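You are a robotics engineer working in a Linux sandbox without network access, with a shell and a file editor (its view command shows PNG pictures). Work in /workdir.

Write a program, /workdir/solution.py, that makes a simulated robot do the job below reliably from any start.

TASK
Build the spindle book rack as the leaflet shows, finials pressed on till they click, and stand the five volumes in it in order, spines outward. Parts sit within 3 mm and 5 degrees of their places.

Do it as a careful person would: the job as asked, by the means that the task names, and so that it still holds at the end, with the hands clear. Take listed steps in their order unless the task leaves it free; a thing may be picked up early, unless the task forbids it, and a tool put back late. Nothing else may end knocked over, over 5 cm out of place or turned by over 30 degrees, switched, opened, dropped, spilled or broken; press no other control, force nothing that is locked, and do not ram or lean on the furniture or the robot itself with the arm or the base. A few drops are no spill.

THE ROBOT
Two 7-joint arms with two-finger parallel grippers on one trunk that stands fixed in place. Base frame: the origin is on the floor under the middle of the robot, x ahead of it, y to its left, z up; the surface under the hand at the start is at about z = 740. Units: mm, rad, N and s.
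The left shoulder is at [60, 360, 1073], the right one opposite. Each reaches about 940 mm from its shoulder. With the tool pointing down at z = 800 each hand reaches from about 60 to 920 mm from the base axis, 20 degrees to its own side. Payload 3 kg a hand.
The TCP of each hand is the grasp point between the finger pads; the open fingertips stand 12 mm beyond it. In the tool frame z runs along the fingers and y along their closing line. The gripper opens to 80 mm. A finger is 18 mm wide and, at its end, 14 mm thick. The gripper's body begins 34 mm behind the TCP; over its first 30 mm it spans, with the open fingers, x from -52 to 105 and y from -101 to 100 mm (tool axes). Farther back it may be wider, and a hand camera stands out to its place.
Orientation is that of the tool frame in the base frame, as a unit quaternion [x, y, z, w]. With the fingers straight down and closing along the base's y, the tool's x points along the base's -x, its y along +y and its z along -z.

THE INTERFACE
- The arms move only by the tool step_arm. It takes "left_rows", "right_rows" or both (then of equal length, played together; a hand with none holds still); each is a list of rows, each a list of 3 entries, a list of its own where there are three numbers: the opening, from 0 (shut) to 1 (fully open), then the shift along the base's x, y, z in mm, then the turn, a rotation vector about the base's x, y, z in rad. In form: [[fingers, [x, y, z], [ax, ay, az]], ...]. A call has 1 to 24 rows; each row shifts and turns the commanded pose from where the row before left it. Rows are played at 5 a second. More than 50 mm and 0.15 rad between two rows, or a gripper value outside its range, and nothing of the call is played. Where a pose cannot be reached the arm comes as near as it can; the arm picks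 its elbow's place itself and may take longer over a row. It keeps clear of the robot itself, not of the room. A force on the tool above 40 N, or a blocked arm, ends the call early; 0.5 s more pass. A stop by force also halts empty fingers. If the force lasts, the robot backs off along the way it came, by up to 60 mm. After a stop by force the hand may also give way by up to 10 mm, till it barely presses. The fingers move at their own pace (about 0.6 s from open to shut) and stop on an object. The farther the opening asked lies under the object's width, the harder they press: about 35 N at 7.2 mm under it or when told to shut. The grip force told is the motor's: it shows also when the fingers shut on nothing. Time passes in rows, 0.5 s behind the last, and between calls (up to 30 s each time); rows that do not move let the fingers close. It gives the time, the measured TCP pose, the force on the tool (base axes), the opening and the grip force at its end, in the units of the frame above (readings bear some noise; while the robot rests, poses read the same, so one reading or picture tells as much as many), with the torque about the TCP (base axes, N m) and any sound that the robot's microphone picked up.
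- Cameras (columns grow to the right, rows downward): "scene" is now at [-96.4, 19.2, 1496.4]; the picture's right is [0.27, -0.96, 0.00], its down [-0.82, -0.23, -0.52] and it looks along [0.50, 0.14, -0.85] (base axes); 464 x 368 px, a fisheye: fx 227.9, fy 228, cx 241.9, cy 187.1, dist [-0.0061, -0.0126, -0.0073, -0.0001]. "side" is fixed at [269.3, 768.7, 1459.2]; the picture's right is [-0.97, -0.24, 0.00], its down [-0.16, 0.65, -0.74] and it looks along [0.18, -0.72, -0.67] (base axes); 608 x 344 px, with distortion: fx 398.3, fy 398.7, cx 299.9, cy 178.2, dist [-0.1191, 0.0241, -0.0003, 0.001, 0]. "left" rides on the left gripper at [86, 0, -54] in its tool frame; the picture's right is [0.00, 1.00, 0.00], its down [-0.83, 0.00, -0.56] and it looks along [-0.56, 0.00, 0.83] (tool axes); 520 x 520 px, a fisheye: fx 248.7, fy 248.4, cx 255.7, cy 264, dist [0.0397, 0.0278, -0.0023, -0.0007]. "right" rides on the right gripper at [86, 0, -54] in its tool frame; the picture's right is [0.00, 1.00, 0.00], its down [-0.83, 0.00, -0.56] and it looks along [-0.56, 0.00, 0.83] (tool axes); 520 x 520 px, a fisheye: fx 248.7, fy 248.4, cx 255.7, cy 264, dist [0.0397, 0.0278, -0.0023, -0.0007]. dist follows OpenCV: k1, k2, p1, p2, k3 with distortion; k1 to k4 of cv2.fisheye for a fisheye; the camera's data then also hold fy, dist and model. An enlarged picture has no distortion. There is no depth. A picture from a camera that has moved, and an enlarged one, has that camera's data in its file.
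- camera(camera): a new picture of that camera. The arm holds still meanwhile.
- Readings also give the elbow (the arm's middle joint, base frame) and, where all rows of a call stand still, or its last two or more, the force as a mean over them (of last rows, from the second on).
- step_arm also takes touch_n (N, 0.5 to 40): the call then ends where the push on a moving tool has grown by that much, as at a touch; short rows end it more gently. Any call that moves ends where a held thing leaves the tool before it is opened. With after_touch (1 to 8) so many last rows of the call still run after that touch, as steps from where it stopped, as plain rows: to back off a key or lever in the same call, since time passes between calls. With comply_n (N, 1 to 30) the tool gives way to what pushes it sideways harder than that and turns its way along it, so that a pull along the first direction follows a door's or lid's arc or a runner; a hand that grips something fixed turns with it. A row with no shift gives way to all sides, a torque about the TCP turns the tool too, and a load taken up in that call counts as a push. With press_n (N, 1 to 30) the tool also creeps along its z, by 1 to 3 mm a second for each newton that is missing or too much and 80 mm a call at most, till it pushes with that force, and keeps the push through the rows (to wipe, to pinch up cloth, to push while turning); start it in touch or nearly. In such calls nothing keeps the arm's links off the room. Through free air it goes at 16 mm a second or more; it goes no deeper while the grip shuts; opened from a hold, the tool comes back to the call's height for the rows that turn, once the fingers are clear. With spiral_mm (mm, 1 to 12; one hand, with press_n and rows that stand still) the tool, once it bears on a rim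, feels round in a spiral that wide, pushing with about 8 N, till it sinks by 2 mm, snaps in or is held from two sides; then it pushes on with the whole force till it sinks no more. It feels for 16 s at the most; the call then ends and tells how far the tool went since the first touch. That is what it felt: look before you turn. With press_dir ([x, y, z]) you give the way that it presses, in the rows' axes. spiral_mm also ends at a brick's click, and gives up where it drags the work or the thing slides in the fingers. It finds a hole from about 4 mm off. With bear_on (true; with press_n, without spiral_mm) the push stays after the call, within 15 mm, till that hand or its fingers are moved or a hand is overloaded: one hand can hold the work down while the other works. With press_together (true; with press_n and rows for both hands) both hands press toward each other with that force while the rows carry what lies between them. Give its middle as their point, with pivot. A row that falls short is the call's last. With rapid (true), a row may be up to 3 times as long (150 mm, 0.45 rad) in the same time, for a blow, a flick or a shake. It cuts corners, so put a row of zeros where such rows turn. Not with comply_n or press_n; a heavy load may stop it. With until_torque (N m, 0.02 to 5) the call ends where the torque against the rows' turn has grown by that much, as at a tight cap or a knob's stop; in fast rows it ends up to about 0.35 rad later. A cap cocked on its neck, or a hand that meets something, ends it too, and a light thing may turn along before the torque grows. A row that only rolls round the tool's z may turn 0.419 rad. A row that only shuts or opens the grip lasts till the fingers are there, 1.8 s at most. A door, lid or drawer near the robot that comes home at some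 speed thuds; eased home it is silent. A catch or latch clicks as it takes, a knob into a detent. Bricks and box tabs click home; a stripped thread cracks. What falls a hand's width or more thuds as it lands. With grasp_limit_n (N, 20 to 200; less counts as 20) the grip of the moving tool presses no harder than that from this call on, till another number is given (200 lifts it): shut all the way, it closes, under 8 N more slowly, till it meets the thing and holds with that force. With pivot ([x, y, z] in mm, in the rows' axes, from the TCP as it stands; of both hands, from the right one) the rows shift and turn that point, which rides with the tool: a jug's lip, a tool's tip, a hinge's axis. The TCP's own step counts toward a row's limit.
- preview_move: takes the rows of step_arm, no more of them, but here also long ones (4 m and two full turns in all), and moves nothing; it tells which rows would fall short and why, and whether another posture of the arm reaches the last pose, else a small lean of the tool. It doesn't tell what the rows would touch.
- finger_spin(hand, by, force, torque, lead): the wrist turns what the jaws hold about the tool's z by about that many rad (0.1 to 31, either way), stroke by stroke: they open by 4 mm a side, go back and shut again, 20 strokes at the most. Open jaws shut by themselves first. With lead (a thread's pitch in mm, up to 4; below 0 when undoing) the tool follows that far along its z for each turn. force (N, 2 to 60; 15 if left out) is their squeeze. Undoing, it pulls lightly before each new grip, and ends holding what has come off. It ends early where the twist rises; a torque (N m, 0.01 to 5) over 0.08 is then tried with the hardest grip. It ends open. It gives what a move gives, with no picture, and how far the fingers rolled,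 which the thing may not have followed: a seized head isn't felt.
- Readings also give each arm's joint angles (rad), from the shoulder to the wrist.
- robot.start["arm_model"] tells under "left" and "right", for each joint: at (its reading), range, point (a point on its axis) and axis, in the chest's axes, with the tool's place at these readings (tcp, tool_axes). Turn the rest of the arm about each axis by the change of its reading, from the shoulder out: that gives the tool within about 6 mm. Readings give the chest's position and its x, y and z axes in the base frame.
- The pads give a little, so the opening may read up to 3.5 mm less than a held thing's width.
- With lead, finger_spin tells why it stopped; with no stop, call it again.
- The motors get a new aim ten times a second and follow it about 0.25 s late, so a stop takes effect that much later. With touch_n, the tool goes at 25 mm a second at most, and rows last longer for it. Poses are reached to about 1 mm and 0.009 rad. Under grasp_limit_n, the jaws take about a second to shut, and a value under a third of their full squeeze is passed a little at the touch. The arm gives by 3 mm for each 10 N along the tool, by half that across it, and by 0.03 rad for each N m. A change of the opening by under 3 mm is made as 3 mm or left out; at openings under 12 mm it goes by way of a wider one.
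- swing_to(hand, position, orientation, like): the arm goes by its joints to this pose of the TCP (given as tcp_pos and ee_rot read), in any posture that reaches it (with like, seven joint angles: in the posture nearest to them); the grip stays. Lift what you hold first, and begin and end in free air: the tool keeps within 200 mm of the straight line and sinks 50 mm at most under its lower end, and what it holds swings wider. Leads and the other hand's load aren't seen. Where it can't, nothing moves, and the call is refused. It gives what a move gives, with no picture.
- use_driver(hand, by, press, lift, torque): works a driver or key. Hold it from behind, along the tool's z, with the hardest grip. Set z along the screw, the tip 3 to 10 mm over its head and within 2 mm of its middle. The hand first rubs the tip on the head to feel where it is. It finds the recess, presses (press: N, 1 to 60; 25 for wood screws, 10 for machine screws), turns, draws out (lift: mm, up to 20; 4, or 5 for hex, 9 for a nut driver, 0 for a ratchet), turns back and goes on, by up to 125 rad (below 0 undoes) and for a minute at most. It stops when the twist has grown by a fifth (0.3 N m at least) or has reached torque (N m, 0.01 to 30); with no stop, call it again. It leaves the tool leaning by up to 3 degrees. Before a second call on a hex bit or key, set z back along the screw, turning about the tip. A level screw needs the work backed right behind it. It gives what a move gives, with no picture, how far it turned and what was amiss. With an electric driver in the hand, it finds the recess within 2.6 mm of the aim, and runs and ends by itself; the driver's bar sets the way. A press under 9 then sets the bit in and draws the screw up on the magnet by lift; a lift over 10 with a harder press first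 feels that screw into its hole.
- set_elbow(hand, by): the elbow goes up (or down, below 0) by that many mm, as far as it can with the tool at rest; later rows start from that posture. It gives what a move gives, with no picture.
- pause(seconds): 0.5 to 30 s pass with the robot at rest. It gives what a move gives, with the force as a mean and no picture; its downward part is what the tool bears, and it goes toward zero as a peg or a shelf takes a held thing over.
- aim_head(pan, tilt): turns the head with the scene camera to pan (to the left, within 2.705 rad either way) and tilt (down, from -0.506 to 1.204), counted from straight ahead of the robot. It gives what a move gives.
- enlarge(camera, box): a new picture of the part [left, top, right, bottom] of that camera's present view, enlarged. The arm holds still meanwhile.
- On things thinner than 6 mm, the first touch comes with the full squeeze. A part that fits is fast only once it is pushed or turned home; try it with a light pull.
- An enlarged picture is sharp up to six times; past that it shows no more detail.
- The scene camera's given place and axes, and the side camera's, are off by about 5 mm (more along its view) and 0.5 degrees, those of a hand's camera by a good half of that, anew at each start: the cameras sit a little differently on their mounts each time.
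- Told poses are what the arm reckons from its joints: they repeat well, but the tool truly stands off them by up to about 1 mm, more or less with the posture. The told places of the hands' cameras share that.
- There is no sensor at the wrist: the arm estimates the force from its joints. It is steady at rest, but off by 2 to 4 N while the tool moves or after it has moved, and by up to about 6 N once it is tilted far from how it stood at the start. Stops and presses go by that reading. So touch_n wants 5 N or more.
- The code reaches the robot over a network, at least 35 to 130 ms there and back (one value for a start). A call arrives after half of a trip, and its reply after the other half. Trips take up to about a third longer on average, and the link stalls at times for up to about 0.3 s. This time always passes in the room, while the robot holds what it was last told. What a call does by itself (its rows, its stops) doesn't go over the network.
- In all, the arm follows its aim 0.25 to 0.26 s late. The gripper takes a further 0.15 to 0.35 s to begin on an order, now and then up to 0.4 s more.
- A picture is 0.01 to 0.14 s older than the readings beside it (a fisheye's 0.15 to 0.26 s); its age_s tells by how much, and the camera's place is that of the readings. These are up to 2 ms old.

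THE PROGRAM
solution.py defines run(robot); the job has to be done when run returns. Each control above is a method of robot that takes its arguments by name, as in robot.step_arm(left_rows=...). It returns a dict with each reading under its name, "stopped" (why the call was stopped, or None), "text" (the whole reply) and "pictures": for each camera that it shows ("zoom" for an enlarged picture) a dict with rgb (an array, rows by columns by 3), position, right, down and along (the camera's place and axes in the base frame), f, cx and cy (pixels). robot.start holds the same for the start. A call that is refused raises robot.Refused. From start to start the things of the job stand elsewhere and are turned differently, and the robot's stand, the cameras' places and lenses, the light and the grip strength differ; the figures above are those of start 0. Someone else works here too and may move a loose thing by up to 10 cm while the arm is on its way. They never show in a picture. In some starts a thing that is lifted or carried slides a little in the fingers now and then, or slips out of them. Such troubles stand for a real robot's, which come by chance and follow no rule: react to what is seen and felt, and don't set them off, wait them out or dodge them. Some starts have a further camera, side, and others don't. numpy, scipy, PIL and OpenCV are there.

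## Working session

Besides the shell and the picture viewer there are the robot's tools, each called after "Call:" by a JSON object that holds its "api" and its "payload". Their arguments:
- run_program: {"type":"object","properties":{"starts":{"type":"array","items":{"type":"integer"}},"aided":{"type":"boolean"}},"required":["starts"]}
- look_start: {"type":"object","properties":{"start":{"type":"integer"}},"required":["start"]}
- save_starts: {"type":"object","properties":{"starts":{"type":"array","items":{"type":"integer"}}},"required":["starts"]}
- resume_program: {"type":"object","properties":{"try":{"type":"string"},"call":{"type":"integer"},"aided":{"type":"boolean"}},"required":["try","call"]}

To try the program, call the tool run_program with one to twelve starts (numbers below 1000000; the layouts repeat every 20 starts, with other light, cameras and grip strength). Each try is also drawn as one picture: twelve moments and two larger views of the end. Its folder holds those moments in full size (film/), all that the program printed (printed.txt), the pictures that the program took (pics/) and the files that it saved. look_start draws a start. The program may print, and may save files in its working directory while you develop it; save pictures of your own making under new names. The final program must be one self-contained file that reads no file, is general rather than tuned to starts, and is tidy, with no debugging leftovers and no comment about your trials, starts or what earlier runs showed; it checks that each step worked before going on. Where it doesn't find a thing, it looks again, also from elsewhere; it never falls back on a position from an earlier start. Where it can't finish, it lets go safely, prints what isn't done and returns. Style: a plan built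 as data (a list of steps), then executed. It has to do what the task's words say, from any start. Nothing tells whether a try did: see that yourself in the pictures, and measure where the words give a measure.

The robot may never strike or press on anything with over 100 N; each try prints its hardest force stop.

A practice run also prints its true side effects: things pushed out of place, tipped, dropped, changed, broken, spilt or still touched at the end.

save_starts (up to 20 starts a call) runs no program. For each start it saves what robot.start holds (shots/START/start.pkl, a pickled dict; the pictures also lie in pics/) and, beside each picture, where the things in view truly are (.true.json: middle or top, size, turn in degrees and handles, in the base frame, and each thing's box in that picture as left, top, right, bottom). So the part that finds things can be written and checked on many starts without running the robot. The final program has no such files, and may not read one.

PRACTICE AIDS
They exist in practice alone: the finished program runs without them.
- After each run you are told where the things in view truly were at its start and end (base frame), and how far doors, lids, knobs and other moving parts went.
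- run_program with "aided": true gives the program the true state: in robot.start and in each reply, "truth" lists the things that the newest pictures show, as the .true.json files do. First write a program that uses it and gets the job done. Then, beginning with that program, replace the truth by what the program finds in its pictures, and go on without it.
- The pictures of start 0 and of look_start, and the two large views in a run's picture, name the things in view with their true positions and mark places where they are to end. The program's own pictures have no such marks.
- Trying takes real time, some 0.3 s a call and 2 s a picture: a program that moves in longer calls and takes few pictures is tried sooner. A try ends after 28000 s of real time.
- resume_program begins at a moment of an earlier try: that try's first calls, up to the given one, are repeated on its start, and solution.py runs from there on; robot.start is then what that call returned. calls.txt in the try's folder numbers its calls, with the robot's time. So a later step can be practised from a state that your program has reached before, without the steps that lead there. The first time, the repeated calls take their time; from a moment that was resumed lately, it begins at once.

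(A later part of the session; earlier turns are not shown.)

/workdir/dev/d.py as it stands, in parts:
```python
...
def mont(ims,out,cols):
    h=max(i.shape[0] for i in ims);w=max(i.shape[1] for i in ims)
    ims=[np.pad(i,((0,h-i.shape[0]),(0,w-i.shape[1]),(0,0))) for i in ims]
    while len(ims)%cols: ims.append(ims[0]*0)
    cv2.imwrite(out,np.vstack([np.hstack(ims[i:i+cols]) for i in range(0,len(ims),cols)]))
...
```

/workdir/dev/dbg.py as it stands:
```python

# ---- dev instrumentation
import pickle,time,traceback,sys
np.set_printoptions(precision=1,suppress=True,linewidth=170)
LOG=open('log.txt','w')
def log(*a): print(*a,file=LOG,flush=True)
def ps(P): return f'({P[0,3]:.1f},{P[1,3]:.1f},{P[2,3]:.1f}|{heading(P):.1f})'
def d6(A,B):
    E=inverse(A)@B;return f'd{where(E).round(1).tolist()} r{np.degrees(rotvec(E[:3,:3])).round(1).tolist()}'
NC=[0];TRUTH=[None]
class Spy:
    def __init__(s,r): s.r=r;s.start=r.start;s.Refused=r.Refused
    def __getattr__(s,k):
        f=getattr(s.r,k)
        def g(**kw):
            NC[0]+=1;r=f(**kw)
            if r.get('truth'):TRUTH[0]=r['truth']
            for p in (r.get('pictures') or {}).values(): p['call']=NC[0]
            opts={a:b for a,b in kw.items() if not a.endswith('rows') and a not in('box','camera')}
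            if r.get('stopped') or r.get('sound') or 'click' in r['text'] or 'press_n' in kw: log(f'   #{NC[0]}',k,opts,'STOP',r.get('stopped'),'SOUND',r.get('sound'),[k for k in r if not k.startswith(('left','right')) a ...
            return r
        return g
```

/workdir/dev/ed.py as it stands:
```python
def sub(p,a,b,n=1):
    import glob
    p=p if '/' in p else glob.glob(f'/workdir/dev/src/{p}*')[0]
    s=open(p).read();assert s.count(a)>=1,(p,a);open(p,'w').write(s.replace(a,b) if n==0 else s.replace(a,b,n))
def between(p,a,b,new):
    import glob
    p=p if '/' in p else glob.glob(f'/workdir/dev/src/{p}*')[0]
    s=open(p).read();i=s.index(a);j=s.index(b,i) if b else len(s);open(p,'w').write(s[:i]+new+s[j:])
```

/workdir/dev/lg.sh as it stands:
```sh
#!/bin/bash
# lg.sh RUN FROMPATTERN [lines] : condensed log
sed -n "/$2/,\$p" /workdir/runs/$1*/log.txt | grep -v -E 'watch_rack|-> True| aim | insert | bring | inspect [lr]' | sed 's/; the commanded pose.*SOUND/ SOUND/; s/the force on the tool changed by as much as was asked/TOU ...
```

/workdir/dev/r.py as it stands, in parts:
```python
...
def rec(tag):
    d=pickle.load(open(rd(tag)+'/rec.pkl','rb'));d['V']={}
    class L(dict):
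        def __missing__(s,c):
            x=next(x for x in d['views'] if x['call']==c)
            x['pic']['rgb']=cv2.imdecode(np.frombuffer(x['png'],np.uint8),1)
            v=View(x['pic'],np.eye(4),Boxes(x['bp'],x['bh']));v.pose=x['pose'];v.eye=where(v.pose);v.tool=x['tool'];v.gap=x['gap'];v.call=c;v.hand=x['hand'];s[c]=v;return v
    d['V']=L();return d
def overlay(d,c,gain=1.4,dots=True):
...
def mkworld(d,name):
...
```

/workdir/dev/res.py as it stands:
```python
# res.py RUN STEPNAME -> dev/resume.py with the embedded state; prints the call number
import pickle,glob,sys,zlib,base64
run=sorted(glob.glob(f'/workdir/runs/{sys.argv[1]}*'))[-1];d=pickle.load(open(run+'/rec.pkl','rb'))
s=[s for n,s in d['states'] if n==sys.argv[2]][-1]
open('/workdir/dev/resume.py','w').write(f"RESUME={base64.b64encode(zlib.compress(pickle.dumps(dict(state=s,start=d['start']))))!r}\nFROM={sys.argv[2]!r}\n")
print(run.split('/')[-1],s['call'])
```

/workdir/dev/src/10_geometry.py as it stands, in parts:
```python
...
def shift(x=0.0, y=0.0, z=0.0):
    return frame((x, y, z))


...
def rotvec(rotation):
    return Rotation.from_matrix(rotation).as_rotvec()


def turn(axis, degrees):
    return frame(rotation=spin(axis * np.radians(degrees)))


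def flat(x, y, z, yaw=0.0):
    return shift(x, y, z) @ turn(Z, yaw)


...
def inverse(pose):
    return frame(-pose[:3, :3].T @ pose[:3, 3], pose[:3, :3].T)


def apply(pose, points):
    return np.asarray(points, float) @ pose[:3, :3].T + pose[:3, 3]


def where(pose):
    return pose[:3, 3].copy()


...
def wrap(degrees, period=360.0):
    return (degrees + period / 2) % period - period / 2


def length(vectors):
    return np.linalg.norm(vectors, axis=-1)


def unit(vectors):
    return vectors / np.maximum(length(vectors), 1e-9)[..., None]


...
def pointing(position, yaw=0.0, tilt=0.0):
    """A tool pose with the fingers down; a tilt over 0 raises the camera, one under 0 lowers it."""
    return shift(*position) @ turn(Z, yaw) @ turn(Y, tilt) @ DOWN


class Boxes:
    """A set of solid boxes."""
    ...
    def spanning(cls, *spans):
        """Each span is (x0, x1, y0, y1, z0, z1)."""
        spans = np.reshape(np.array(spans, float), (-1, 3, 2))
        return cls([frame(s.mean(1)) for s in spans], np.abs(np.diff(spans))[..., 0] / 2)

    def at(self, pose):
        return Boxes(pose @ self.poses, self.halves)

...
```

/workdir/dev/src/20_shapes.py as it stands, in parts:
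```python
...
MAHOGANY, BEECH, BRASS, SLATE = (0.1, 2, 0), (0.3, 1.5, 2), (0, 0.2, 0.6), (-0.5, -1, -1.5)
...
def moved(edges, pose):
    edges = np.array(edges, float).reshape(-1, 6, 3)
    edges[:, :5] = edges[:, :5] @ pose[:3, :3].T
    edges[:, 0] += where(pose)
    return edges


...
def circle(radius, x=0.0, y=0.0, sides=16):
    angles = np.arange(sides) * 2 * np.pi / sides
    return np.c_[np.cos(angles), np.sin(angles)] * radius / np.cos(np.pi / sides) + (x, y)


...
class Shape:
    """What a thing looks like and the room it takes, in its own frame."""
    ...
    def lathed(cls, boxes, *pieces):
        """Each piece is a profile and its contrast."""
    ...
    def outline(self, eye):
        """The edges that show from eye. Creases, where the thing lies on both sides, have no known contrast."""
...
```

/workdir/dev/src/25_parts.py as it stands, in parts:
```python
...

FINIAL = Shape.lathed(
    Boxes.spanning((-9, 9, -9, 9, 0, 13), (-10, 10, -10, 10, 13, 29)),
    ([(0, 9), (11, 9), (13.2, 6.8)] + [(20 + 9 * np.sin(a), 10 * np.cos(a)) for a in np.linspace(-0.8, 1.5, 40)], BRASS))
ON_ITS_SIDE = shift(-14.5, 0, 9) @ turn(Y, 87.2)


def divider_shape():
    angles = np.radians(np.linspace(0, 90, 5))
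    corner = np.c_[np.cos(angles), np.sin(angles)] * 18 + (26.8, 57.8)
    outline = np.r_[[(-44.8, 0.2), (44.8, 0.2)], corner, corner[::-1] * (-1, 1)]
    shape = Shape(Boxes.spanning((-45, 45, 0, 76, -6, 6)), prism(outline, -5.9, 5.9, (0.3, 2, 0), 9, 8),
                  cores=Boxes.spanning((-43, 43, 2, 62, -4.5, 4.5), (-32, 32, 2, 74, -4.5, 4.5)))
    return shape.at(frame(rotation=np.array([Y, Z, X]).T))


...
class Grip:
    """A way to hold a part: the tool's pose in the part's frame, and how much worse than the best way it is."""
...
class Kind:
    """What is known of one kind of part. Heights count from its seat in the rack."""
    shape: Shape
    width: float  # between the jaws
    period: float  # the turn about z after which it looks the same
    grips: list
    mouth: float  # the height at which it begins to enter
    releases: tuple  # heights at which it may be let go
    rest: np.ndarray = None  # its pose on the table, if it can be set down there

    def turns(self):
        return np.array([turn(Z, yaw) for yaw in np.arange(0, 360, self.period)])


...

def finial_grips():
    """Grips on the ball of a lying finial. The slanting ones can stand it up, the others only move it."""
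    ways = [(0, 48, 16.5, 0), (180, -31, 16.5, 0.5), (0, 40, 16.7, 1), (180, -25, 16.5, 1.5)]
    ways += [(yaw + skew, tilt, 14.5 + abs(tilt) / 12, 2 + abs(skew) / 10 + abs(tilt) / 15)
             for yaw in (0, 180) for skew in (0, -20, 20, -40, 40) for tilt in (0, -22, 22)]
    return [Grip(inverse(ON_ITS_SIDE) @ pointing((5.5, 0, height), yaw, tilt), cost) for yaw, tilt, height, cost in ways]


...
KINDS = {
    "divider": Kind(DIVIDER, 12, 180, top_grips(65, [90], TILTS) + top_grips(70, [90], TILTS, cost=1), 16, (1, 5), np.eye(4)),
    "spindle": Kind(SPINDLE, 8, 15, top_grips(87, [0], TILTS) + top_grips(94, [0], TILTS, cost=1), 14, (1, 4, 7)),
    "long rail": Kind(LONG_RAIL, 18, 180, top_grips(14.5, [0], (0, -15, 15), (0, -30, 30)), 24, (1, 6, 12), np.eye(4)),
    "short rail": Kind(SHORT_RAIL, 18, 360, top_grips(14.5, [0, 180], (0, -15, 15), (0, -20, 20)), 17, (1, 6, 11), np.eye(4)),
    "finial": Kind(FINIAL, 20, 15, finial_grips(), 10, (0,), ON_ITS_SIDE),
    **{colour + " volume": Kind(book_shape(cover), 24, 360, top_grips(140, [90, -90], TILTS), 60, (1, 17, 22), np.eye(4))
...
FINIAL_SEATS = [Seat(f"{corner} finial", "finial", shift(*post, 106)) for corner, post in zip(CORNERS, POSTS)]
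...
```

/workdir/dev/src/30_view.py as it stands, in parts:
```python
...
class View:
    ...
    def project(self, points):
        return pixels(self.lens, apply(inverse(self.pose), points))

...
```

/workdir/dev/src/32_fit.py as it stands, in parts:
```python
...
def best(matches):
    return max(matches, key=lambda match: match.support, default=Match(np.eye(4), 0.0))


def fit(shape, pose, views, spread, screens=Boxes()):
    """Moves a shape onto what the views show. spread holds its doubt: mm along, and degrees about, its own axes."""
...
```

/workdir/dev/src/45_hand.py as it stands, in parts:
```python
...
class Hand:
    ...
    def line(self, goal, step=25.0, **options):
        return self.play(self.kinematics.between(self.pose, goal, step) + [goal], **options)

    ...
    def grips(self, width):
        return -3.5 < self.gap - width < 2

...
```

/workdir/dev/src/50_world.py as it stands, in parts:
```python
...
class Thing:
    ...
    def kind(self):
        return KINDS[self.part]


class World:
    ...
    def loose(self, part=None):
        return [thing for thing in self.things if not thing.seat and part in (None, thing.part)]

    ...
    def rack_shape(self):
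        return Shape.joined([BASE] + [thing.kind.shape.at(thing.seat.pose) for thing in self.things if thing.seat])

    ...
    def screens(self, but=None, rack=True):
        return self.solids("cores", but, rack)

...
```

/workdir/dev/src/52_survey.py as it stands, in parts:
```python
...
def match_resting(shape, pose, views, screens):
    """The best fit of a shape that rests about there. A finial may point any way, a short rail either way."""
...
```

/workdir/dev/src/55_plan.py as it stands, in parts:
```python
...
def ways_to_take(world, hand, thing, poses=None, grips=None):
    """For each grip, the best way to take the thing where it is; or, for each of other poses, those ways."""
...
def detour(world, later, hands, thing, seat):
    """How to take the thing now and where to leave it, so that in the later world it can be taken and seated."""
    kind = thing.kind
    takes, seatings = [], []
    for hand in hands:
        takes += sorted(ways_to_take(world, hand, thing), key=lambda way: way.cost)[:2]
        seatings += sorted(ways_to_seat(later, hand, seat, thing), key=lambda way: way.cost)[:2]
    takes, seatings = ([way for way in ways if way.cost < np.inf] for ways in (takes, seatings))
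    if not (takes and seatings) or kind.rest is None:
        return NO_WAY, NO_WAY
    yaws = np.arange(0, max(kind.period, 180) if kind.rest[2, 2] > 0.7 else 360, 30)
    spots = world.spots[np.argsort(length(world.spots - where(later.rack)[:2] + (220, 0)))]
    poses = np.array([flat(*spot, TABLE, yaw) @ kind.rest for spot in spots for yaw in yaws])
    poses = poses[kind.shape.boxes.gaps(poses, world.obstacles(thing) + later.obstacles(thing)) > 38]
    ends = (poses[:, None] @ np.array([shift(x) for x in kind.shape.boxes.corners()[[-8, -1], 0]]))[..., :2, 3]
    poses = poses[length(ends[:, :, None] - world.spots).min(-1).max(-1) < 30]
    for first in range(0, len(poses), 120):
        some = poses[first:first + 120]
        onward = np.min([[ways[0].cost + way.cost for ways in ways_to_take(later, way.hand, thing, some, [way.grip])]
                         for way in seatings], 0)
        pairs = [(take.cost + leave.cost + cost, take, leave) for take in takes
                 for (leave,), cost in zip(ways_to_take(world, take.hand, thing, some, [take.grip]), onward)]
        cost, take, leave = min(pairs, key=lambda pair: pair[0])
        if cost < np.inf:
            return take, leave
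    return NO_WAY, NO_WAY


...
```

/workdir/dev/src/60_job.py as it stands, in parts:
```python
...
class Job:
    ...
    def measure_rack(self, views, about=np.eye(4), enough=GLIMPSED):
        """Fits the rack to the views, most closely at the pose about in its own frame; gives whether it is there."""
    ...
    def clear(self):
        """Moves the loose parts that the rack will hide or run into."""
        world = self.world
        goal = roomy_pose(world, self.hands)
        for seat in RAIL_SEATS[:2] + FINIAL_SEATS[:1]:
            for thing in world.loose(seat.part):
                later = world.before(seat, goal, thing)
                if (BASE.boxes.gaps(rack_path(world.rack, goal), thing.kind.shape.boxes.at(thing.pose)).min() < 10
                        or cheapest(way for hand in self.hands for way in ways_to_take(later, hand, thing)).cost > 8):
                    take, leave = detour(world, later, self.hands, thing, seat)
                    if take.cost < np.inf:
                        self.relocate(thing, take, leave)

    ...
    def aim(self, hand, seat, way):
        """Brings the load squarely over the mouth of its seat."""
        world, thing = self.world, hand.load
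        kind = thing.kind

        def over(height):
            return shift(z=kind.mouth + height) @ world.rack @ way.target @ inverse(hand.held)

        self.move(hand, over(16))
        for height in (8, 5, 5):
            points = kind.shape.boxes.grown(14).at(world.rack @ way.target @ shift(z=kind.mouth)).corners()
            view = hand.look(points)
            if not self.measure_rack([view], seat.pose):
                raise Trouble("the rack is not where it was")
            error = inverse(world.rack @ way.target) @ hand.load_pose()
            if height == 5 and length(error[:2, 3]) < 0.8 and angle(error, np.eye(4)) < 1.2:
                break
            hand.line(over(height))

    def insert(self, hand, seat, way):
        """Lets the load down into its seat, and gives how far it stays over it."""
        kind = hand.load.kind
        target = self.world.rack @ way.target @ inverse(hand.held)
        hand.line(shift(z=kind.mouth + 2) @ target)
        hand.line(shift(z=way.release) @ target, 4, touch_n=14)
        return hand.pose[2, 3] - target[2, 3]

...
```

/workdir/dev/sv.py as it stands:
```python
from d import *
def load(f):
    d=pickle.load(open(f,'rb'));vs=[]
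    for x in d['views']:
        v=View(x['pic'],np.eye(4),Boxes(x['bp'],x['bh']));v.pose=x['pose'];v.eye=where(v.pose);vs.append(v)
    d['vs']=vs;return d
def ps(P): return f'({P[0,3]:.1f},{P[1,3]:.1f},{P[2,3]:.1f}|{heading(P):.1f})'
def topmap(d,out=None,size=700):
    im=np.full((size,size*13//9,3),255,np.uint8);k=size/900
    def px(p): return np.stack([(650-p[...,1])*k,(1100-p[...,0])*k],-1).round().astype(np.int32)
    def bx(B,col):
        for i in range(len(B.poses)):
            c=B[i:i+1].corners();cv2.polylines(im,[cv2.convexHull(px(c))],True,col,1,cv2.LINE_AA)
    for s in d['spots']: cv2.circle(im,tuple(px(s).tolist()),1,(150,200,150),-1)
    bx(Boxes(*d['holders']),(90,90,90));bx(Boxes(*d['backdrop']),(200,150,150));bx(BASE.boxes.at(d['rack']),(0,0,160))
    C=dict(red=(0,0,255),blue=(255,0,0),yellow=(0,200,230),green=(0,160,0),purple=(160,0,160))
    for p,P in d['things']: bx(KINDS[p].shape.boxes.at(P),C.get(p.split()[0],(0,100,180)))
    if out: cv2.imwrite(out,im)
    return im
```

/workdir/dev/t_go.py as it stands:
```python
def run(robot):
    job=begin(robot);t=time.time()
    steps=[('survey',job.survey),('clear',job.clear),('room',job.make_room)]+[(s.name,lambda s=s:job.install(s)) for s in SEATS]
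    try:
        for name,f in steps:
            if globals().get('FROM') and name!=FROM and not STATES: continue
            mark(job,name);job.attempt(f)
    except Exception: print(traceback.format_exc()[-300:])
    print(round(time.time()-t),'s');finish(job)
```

View /workdir/tmp/o.png

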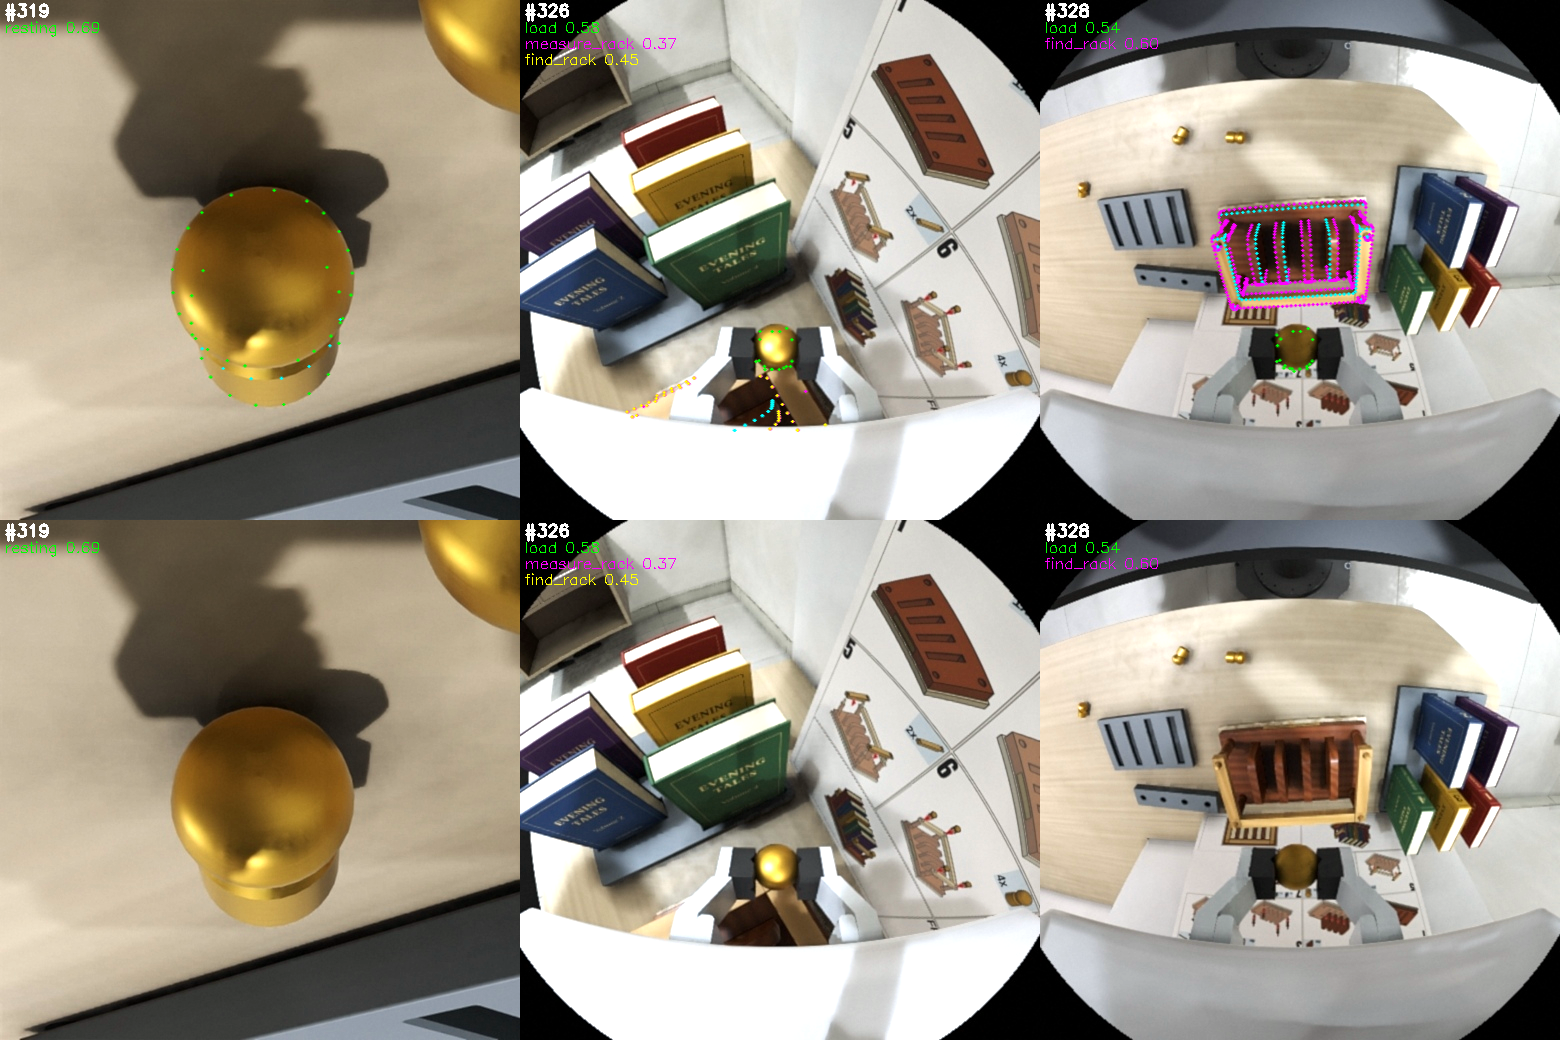

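```bash
cd /workdir && python3 - <<'EOF'
import sys;sys.path.insert(0,'dev')
from ed import *
sub('25',"ways = [(0, 48, 16.5, 0), (180, -31, 16.5, 0.5), (0, 40, 16.7, 1), (180, -25, 16.5, 1.5)]","ways = [(0, 48, 16.5, 0), (0, 54, 16, 0.5), (0, 42, 16.7, 0.5)]")
sub('25',"for skew in (0, -20, 20, -40, 40) for tilt in (0, -22, 22)]","for skew in (0, -20, 20, -40, 40) for tilt in (0, -22, 22)]")
sub('25',"    rest: np.ndarray = None  # its pose on the table, if it can be set down there\n","    rest: np.ndarray = None  # its pose on the table, if it can be set down there\n    other_grips: list = ()  # these only serve to move it about\n")
between('25',"def finial_grips","TILTS =",'''def ball_grips(yaws, tilts):
    """Grips on the ball of a lying finial."""
    return [Grip(inverse(ON_ITS_SIDE) @ pointing((5.5, 0, 14.5 + min(abs(tilt) / 12, 2)), yaw, tilt),
                 abs(wrap(yaw, 180)) / 10 + abs(tilt - tilts[0]) / 15) for yaw in yaws for tilt in tilts]


''')
sub('25',"Kind(FINIAL, 20, 15, finial_grips(), 10, (0,), ON_ITS_SIDE),","Kind(FINIAL, 20, 15, ball_grips([0], (48, 54, 42)), 10, (0,), ON_ITS_SIDE,\n                   ball_grips([yaw + skew for yaw in (0, 180) for skew in (0, -20, 20, -40, 40)], (0, -22, 22))),")
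sub('55',"        takes += sorted(ways_to_take(world, hand, thing), key=lambda way: way.cost)[:2]\n","        ways = ways_to_take(world, hand, thing, grips=[*kind.grips, *kind.other_grips])\n        takes += sorted(ways, key=lambda way: way.cost)[:2]\n")
sub('60',"for way in ways_to_take(later, hand, thing)).cost > 8):","for way in ways_to_take(later, hand, thing, grips=[*thing.kind.grips, *thing.kind.other_grips])).cost > 8):")
sub('60',"""            if not self.measure_rack([view], seat.pose):
                raise""","""            if not self.measure_rack([view], seat.pose) and seat not in FINIAL_SEATS:
                raise""")
EOF
python3 dev/res.py 026 'back left finial' && dev/build.sh dev/dbg.py dev/t_main.py dev/resume.py dev/t_go.py; sed -i "s/^        for name,f in steps:/        for name,f in steps:\n            if name==globals().get('UNTIL'):break/" dev/t_go.py; echo "UNTIL='front left finial'" >> dev/resume.py; dev/build.sh dev/dbg.py dev/t_main.py dev/resume.py dev/t_go.py
```

```text
026_start44 315
1782 solution.py
1784 solution.py
```

Call:
{"api": "resume_program", "payload": {"try": "026_start44", "call": 315, "aided": true}}

```text
start 44: the program ran to its end; ended at 672 s after 76 calls; force stops 0; side effects: none; picture: runs/027_start44/film.png
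truly, at the start (base frame, mm): rack base middle [531.0, 10.0, 757.0], turned -86.0 degrees; spindle middle [597.0, -169.0, 796.0], turned -6.0 degrees; spindle middle [592.0, -219.0, 796.0], turned -6.0 degrees; spindle middle [587.0, -268.0, 796.0], turned -6.0 degrees; spindle middle [582.0, -318.0, 796.0], turned -6.0 degrees; long rail middle [408.0, 46.0, 747.0], turned -85.0 degrees; short rail middle [321.0, 140.0, 747.0], turned 169.0 degrees; short rail middle [302.0, -346.0, 747.0], turned -7.0 degrees; divider middle [459.0, -204.0, 784.0], turned -90.0 degrees; divider middle [459.0, -252.0, 784.0], turned -90.0 degrees; divider middle [459.0, -300.0, 784.0], turned -90.0 degrees; divider middle [459.0, -348.0, 784.0], turned -90.0 degrees; red volume middle [557.0, 336.0, 817.0], turned -89.0 degrees; blue volume middle [424.0, 234.0, 817.0], turned -89.0 degrees; yellow volume middle [559.0, 270.0, 817.0], turned -89.0 degrees; green volume middle [561.0, 204.0, 817.0], turned -89.0 degrees
truly, at the end (base frame, mm): rack base middle [508.0, 9.0, 757.0], turned -86.0 degrees; spindle middle [459.0, -97.0, 808.0], turned 18.0 degrees; spindle middle [445.0, 107.0, 808.0], turned 34.0 degrees; spindle middle [570.0, -89.0, 808.0], turned 18.0 degrees; spindle middle [556.0, 114.0, 808.0], turned 35.0 degrees; long rail middle [564.0, 13.0, 839.0], turned -86.0 degrees; short rail middle [501.0, 110.0, 839.0], turned -86.0 degrees; short rail middle [515.0, -93.0, 839.0], turned -86.0 degrees; divider middle [495.0, 68.0, 796.0], turned -86.0 degrees; divider middle [498.0, 28.0, 796.0], turned -86.0 degrees; divider middle [501.0, -11.0, 796.0], turned -86.0 degrees; divider middle [503.0, -51.0, 796.0], turned -86.0 degrees; red volume middle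 [557.0, 336.0, 817.0], turned -89.0 degrees; blue volume middle [424.0, 234.0, 817.0], turned -89.0 degrees; yellow volume middle [559.0, 270.0, 817.0], turned -89.0 degrees; green volume middle [561.0, 204.0, 817.0], turned -89.0 degrees
84 s
```

```bash
cd /workdir && dev/lg.sh 027 'install back left fin' 60 330; python3 - <<'EOF'
import sys;sys.path.insert(0,'dev')
from r import *
d=rec('027');cs=[v['call'] for v in d['views']];print(cs)
mont([cv2.resize(overlay(d,c),(390,390),interpolation=cv2.INTER_AREA) for c in cs[:12]],'tmp/o.png',4)
EOF
```

```text
#315 install back left finial
 #315 detour finial(353.0,-238.3,748.3|135.0) back left finial
  -> (Way[left c1.6 [339.0, -224.0, 754.0] yaw-45 lean[0.0, -0.0] rel0.0],Way[left c1.2 [347.0, -5.0, 754.0] yaw-60 lean[-0.0, -0.0] rel0.0])  
 #315 relocate finial(353.0,-238.3,748.3|135.0) Way[left c1.6 [339.0, -224.0, 754.0] yaw-45 lean[0.0, -0.0] rel0.0] Way[left c1.2 [347.0, -5.0, 754.0] yaw-60 lean[-0.0, -0.0] rel0.0]
  #315 grasp finial(353.0,-238.3,748.3|135.0) Way[left c1.6 [339.0, -224.0, 754.0] yaw-45 lean[0.0, -0.0] rel0.0]
   resting @319 s0.66 d[-0.2, -2.7, 2.1] r[-3.0, -0.0, 0.1]
   -> None gap17.4 
  resting @329 s0.67 d[0.2, 1.2, 1.5] r[0.4, 0.0, -0.0]
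 #329 grasp finial(355.4,-21.9,748.9|119.6) Way[right c5.7 [346.0, -5.0, 756.0] yaw120 lean[-0.0, 54.0] rel0.0]
  resting @336 s0.79 d[0.2, 1.4, -1.7] r[0.2, 0.0, -0.0]
  -> None gap17.7 
   load @343 s0.82 d[3.3, 0.3, -1.3] r[0.5, 0.9, 0.6]
   re_rack @343 s0.61 d[0.5, -4.0, 0.1] r[0.0, 0.0, 0.2] T[-0.5, -0.5, 1.3] y-0 t0
  -> Way[right c4.5 [556.0, 111.0, 864.0] yaw34 lean[-0.0, -33.0] rel0]  
  load @345 s0.86 d[-1.3, 0.4, 0.1] r[0.1, 0.1, 1.2]
  re_rack @345 s0.88 d[-0.8, 0.2, 0.4] r[0.0, 0.0, 0.2] T[-1.1, -1.1, 0.9] y-0 t0
  load @347 s0.86 d[-0.3, -0.1, -0.4] r[0.1, 0.3, -0.4]
  re_rack @347 s0.86 d[0.7, 0.3, 0.1] r[0.0, 0.0, -0.1] T[-1.2, -0.5, 0.8] y-0 t0
  -> 1.67 F[-2.6, -2.7, 6.7] gap17.7 
  re_rack @352 s0.67 d[0.6, -0.6, 0.0] r[0.0, 0.0, -0.4] T[-0.0, -0.2, 0.8] y0 t0
  inspect @352 s0.83 d[-0.6, 1.1, 1.2] r[-0.3, -0.2, 0.0]
  -> (-0.6,1.1,1.2|0.0)  
 #352 press back left finial 32
   re_rack @358 s0.59 d[-0.7, -0.3, 0.6] r[0.0, 0.0, -0.4] T[1.1, -1.3, 0.2] y1 t0
   inspect @358 s0.78 d[-0.3, -0.6, 1.4] r[-0.0, 0.2, -0.0]
   -> (-0.3,-0.6,1.4|-0.0)  
   pressed [-2.1  1.  29.4] 1.1 105, -1.1, 2.604, -0.941, 1.393, 0.766]
right_elbow: [-210.2, -416.0, 1249.0]
left joints allow a turn about the tool's z of: [4.189, -2.793]
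chest position: [-0.7, -0.1, 1073.0]
chest axes: [[1.0, 0.0, 0.0006], [0.0, 1.0, 0.0001], [-0.0006, -0.0001, 1.0]]
head pan, tilt: [-0.255, 0.827]
heard: snap
   re_rack @362 s0.63 d[-0.2, -0.5, 0.1] r[0.0, 0.0, 0.3] T[1.1, -1.2, 0.2] y0 t0
   inspect @362 s0.77 d[-0.1, -0.1, 0.3] r[0.3, 0.3, -0.0]
   -> (-0.1,-0.1,0.3|0.0)  
#362 install back right finial
 #362 grasp finial(302.4,-160.9,747.8|-42.4) Way[left c6.5 [317.0, -174.0, 755.0] yaw-42 lean[-0.0, 48.0] rel0.0]
  resting @366 s0.80 d[-0.2, 2.3, -0.4] r[-0.8, 0.0, 0.0]
  -> None gap17.7 
   load @372 s0.77 d[1.7, 0.2, -0.4] r[0.2, 0.2, 0.7]
   re_rack @372 s0.54 d[1.2, -0.5, -0.8] r[0.0, 0.0, 0.5] T[1.1, -1.2, 0.2] y0 t0
   nd_rack @372 s0.55 d[1.3, -0.5, -0.8] r[0.0, 0.0, 0.5]
  -> Way[left c4.7 [563.0, -85.0, 866.0] yaw-27 lean[0.0, -39.0] rel0]  
  load @374 s0.87 d[-1.0, -0.2, -0.2] r[-0.9, 0.3, 0.3]
  re_rack @374 s0.85 d[-0.5, -1.2, -0.6] r[0.0, 0.0, -0.4] T[2.0, -0.8, 0.6] y0 t0
  load @376 s0.87 d[-0.2, 0.1, -0.2] r[-0.1, 0.3, 0.7]
  re_rack @376 s0.84 d[-0.6, 0.2, -0.7] r[0.0, 0.0, -0.1] T[1.7, -1.5, 1.2] y0 t0
  -> 4.58 F[0.6, 1.6, 7.4] gap17.7 
  re_rack @381 s0.54 d[2.1, 1.1, 0.9] r[0.0, 0.0, 0.5] T[1.3, 1.1, 0.3] y-0 t0
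  inspect @381 s0.60 d[0.2, -0.2, 1.9] r[0.6, 0.1, -0.0]
  -> (0.2,-0.2,1.9|0.0)  
 #381 press back right finial 32
   re_rack @387 s0.52 d[0.3, 0.1, 0.4] r[0.0, 0.0, -0.2] T[0.9, 1.1, -0.0] y-0 t0
   inspect @387 s0.28 d[-0.3, 0.1, 5.0] r[-0.5, 0.1, 0.0]
   #389 step_arm {'touch_n': 32} STOP stopped in row 17 (right hand): TOUCH SOUND None 
   pressed [-0.9 -2.   7.2] 3.0 est position: [-0.3, -0.0, 1073.0]
chest axes: [[1.0, 0.0, 0.0001], [0.0, 1.0, 0.0], [-0.0001, 0.0, 1.0]]
head pan, tilt: [-0.255, 0.827]
stopped in row 17 (right hand): TOUCH; the commanded pose now lies on the row's line, as far along as the tool got
[319, 329, 336, 343, 345, 347, 352, 358, 362, 366, 372, 374, 376, 381, 387, 391]
```

View /workdir/tmp/o.png

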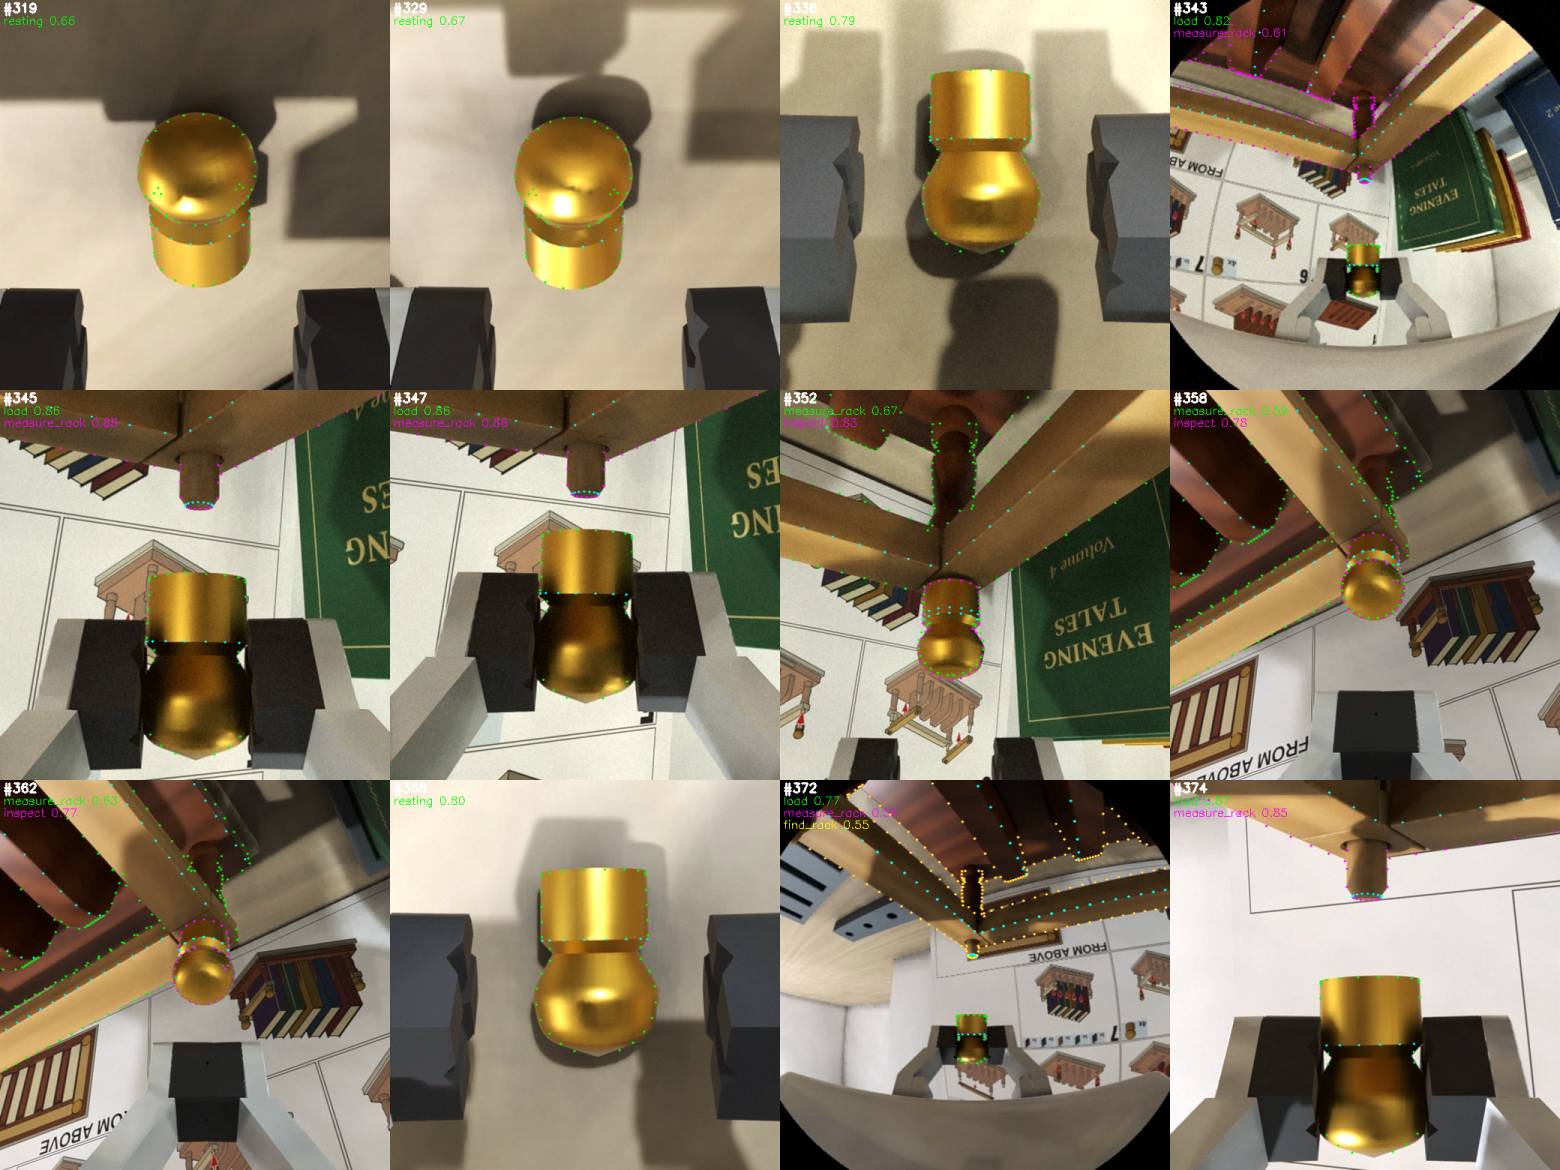

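```bash
cd /workdir && tail -12 runs/027*/log.txt | cut -c1-250; python3 - <<'EOF'
import sys;sys.path.insert(0,'dev')
from r import *
d=rec('027')
mont([overlay(d,c,dots=k) for c,k in ((376,True),(381,False),(387,False),(391,False))],'tmp/o.png',4)
print([(s['call'],n) for n,s in d['states']])
EOF
sed -n 375,392p runs/027*/calls.txt
```

```text
 #381 press back right finial 32
  #386 inspect right back right finial
   re_rack @387 s0.52 d[0.3, 0.1, 0.4] r[0.0, 0.0, -0.2] T[0.9, 1.1, -0.0] y-0 t0
   inspect @387 s0.28 d[-0.3, 0.1, 5.0] r[-0.5, 0.1, 0.0]
   #389 step_arm {'touch_n': 32} STOP stopped in row 17 (right hand): the force on the tool changed by as much as was asked; the commanded pose now lies on the row's line, as far along as the tool got SOUND None 
   pressed [-0.9 -2.   7.2] 3.0 est position: [-0.3, -0.0, 1073.0]
chest axes: [[1.0, 0.0, 0.0001], [0.0, 1.0, 0.0], [-0.0001, 0.0, 1.0]]
head pan, tilt: [-0.255, 0.827]
stopped in row 17 (right hand): the force on the tool changed by as much as was asked; the commanded pose now lies on the row's line, as far along as the tool got
  #390 inspect right back right finial
   re_rack @391 s0.49 d[-0.1, -0.2, 0.4] r[0.0, 0.0, 0.0] T[1.2, 1.1, -0.5] y-0 t0
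   inspect @391 s0.31 d[-1.5, 0.1, 2.2] r[-0.0, 0.2, 0.0]
[(315, 'back left finial'), (362, 'back right finial'), (391, 'end')]
375 644.2 s step_arm
376 644.3 s enlarge
377 645.4 s step_arm
378 646.7 s step_arm
379 648.4 s step_arm
380 649.8 s step_arm
381 649.8 s enlarge
382 651.0 s step_arm
383 656.4 s step_arm
384 658.7 s step_arm
385 664.1 s step_arm
386 665.5 s step_arm
387 665.5 s enlarge
388 666.8 s step_arm
389 670.8 s step_arm
390 672.2 s step_arm
391 672.2 s enlarge
```

View /workdir/tmp/o.png

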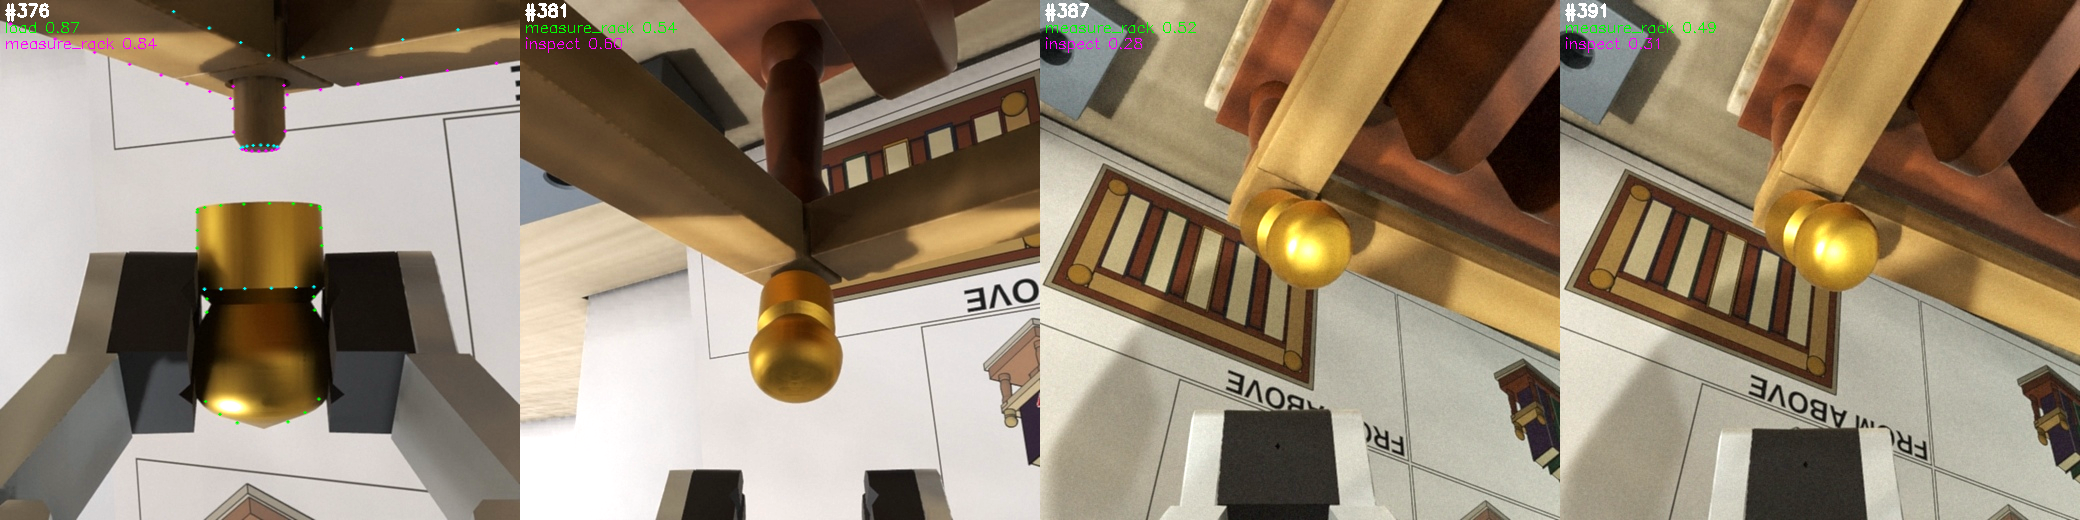

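```bash
cd /workdir; cat > tmp/t9.py <<'EOF'
import sys;sys.path.insert(0,'/workdir/dev')
from r import *
d=rec('027');ims=[]
W,h=mkworld(d,'back right finial');t=min(W.loose('finial'),key=lambda t:length(where(t.pose)[:2]-(302,-161)))
for c,P0 in ((336,flat(344.5,-2.5,740,119.6+0)@ON_ITS_SIDE),(366,t.pose)):
    v=d['V'][c];m=match_resting(FINIAL,P0,[v],Boxes());P=m.pose;print(ps(P),m.support,P[2,3])
    P=shift(z=749-P[2,3])@P if 0 else P
    # plane through the axis, square to the eye
    e=apply(inverse(P),v.eye);u=unit(np.cross(Z,e));print('eye',e.round(1))
    zz,rr=np.meshgrid(np.arange(-2,32,.04),np.arange(-12,12,.04))
    pts=apply(P,zz[...,None]*Z+rr[...,None]*u);px=v.project(pts).astype(np.float32)
    im=cv2.remap(v.lens['rgb'][:,:,::-1].copy(),px,None,cv2.INTER_CUBIC)
    for z in range(0,32,2):cv2.line(im,(int((z+2)/.04),0),(int((z+2)/.04),600),(255,0,0),1);cv2.putText(im,str(z),(int((z+2)/.04)+2,12),0,.45,(255,0,0))
    for r in range(-10,11,2):cv2.line(im,(0,int((r+12)/.04)),(850,int((r+12)/.04)),(255,0,0),1);cv2.putText(im,str(r),(0,int((r+12)/.04)),0,.45,(255,0,0))
    ims.append(im)
cv2.imwrite('tmp/o.png',np.hstack(ims))
EOF
python3 tmp/t9.py
```

```text
(332.3,8.3,748.9|-49.3) 0.359700255923801 748.9152144891882
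eye [-144.1   -0.2   36. ]
(303.6,-159.0,748.0|-41.5) 0.802154821508071 747.9761845391822
eye [-154.1   -1.2   12.1]
```

View /workdir/tmp/o.png

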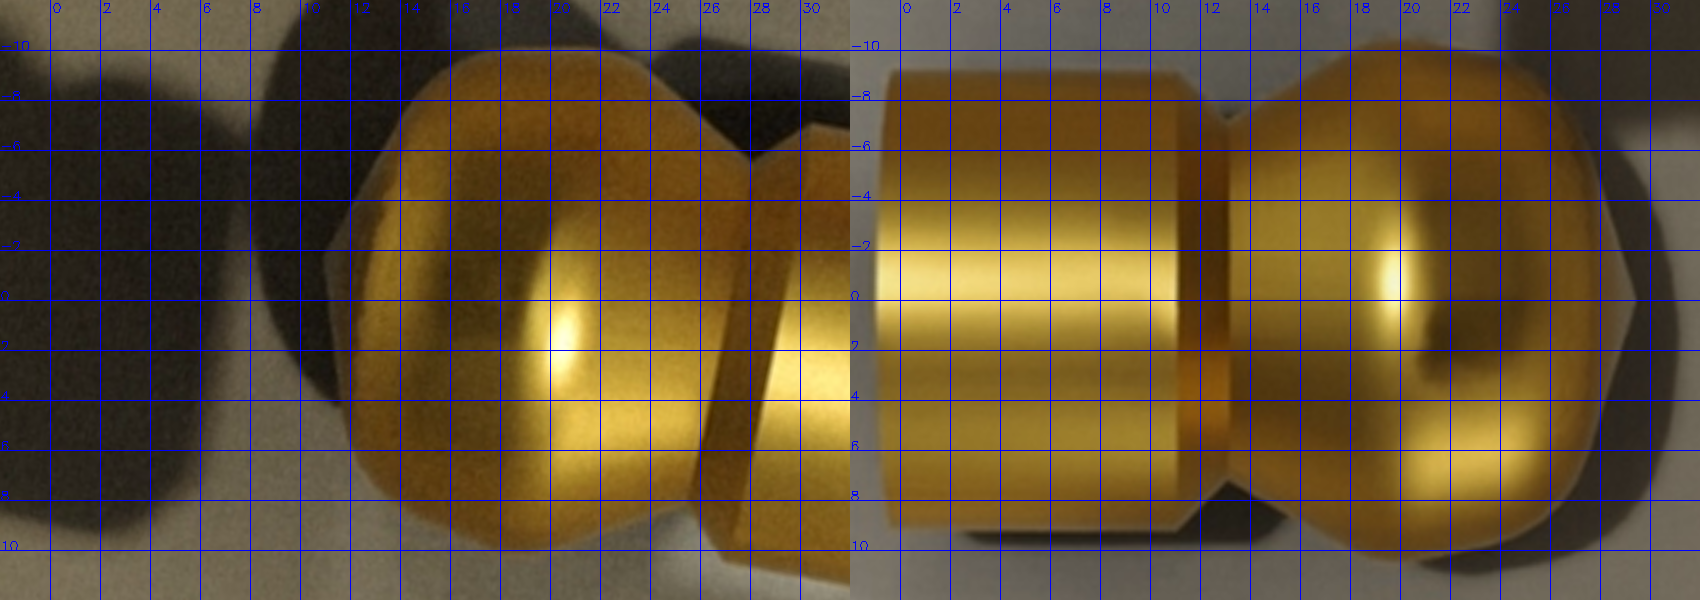

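```bash
cd /workdir && python3 - <<'EOF'
import sys;sys.path.insert(0,'dev')
from ed import *
between('25',"FINIAL = Shape.lathed","def divider_shape",'''FINIAL = Shape.lathed(
    Boxes.spanning((-9, 9, -9, 9, 0, 13), (-10, 10, -10, 10, 13, 29.5)),
    ([(0, 9.1), (11.4, 9.1), (13.4, 7.15), (17.5, 9.4), (18.3, 9.8), (19.3, 10.1), (20.3, 10.2), (22, 10.1), (23.2, 9.8),
      (24.2, 9.5), (25.3, 9), (26.2, 8.4), (27, 7.4), (27.7, 6), (28.5, 3.2), (29.7, 0.1)], BRASS))
ON_ITS_SIDE = shift(-14.8, 0, 9.1) @ turn(Y, 87)


''')
EOF
cat > tmp/t9.py <<'EOF'
import sys;sys.path.insert(0,'/workdir/dev')
from r import *
def d6(A,B):
    E=inverse(A)@B;return f'd{where(E).round(1).tolist()} r{np.degrees(rotvec(E[:3,:3])).round(1).tolist()}'
d=rec('027');ims=[]
for g,cs in ((1,(343,345,347)),(0,(372,374,376))):
    held=inverse(KINDS['finial'].grips[g].pose)
    for c in cs:
        v=d['V'][c];v.blinds=v.blinds[:7];P=v.tool@held@shift(z=20)
        m=fit(FINIAL.at(shift(z=-20)),P,[v],(3,1,3,3,8,0));print(c,round(m.support,2),d6(P,m.pose),'eye',apply(inverse(P),v.eye).round())
W,h=mkworld(d,'end')
for c,k in ((352,0),(381,1),(387,1),(391,1),(358,0),(362,0)):
    v=d['V'][c];P=W.rack@FINIAL_SEATS[k].pose
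    W.things=[t for t in W.things if t.part!='finial']
    r=fit(W.rack_shape().at(inverse(FINIAL_SEATS[k].pose)),P,[v],(2,2,.6,0,0,.8),FINIAL.boxes.at(P)).pose
    m=best(fit(FINIAL,r@shift(z=z),[v],(.7,.7,2,10,10,0),W.screens()) for z in (0,4));print(c,round(m.support,2),d6(r,m.pose),'eye',apply(inverse(P),v.eye).round())
    im=v.lens['rgb'][:,:,::-1].copy();e=moved(FINIAL.outline(apply(inverse(m.pose),v.eye)),m.pose)
    for p in v.project(e[:,0]):cv2.circle(im,tuple((p*8).round().astype(int).tolist()),8,(0,255,0),-1,cv2.LINE_AA,3)
    p=v.project(apply(m.pose,(0,0,15)));ims.append(cv2.resize(cv2.getRectSubPix(im,(180,180),tuple(map(float,p))),(260,260)))
cv2.imwrite('tmp/o.png',np.hstack(ims))
EOF
python3 tmp/t9.py
```

```text
343 0.89 d[7.0, 0.2, -0.8] r[0.4, 1.2, -0.0] eye [-105.   -0.   -4.]
345 0.89 d[3.7, 0.6, -0.4] r[0.7, 0.1, -0.0] eye [-105.    0.   -4.]
347 0.89 d[3.7, 0.4, -0.7] r[1.1, 0.2, 0.0] eye [-105.   -0.   -5.]
372 0.78 d[5.2, 0.1, -0.7] r[0.2, 1.8, 0.0] eye [-113.    0.  -10.]
374 0.9 d[2.1, 0.4, -0.5] r[-1.1, -0.2, 0.0] eye [-113.    0.  -10.]
376 0.92 d[2.5, 0.5, -0.8] r[-1.0, -0.2, -0.0] eye [-113.    0.  -10.]
352 0.82 d[-0.1, 0.6, -0.0] r[-3.9, -2.6, -0.0] eye [ 52. -91.  51.]
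381 0.59 d[0.2, 0.2, 1.0] r[-5.6, 5.7, 0.0] eye [-63. -98.  49.]
387 0.62 d[-0.3, 0.8, 1.3] r[21.9, -15.8, -0.0] eye [ 37. -77. 130.]
391 0.49 d[0.0, 0.1, 1.8] r[22.4, -12.4, -0.0] eye [ 35. -75. 131.]
358 0.75 d[0.5, 0.7, -1.2] r[-1.1, 2.4, -0.0] eye [-52. -72. 140.]
362 0.7 d[0.5, 0.7, -0.0] r[2.5, -0.5, -0.0] eye [-53. -72. 126.]
```

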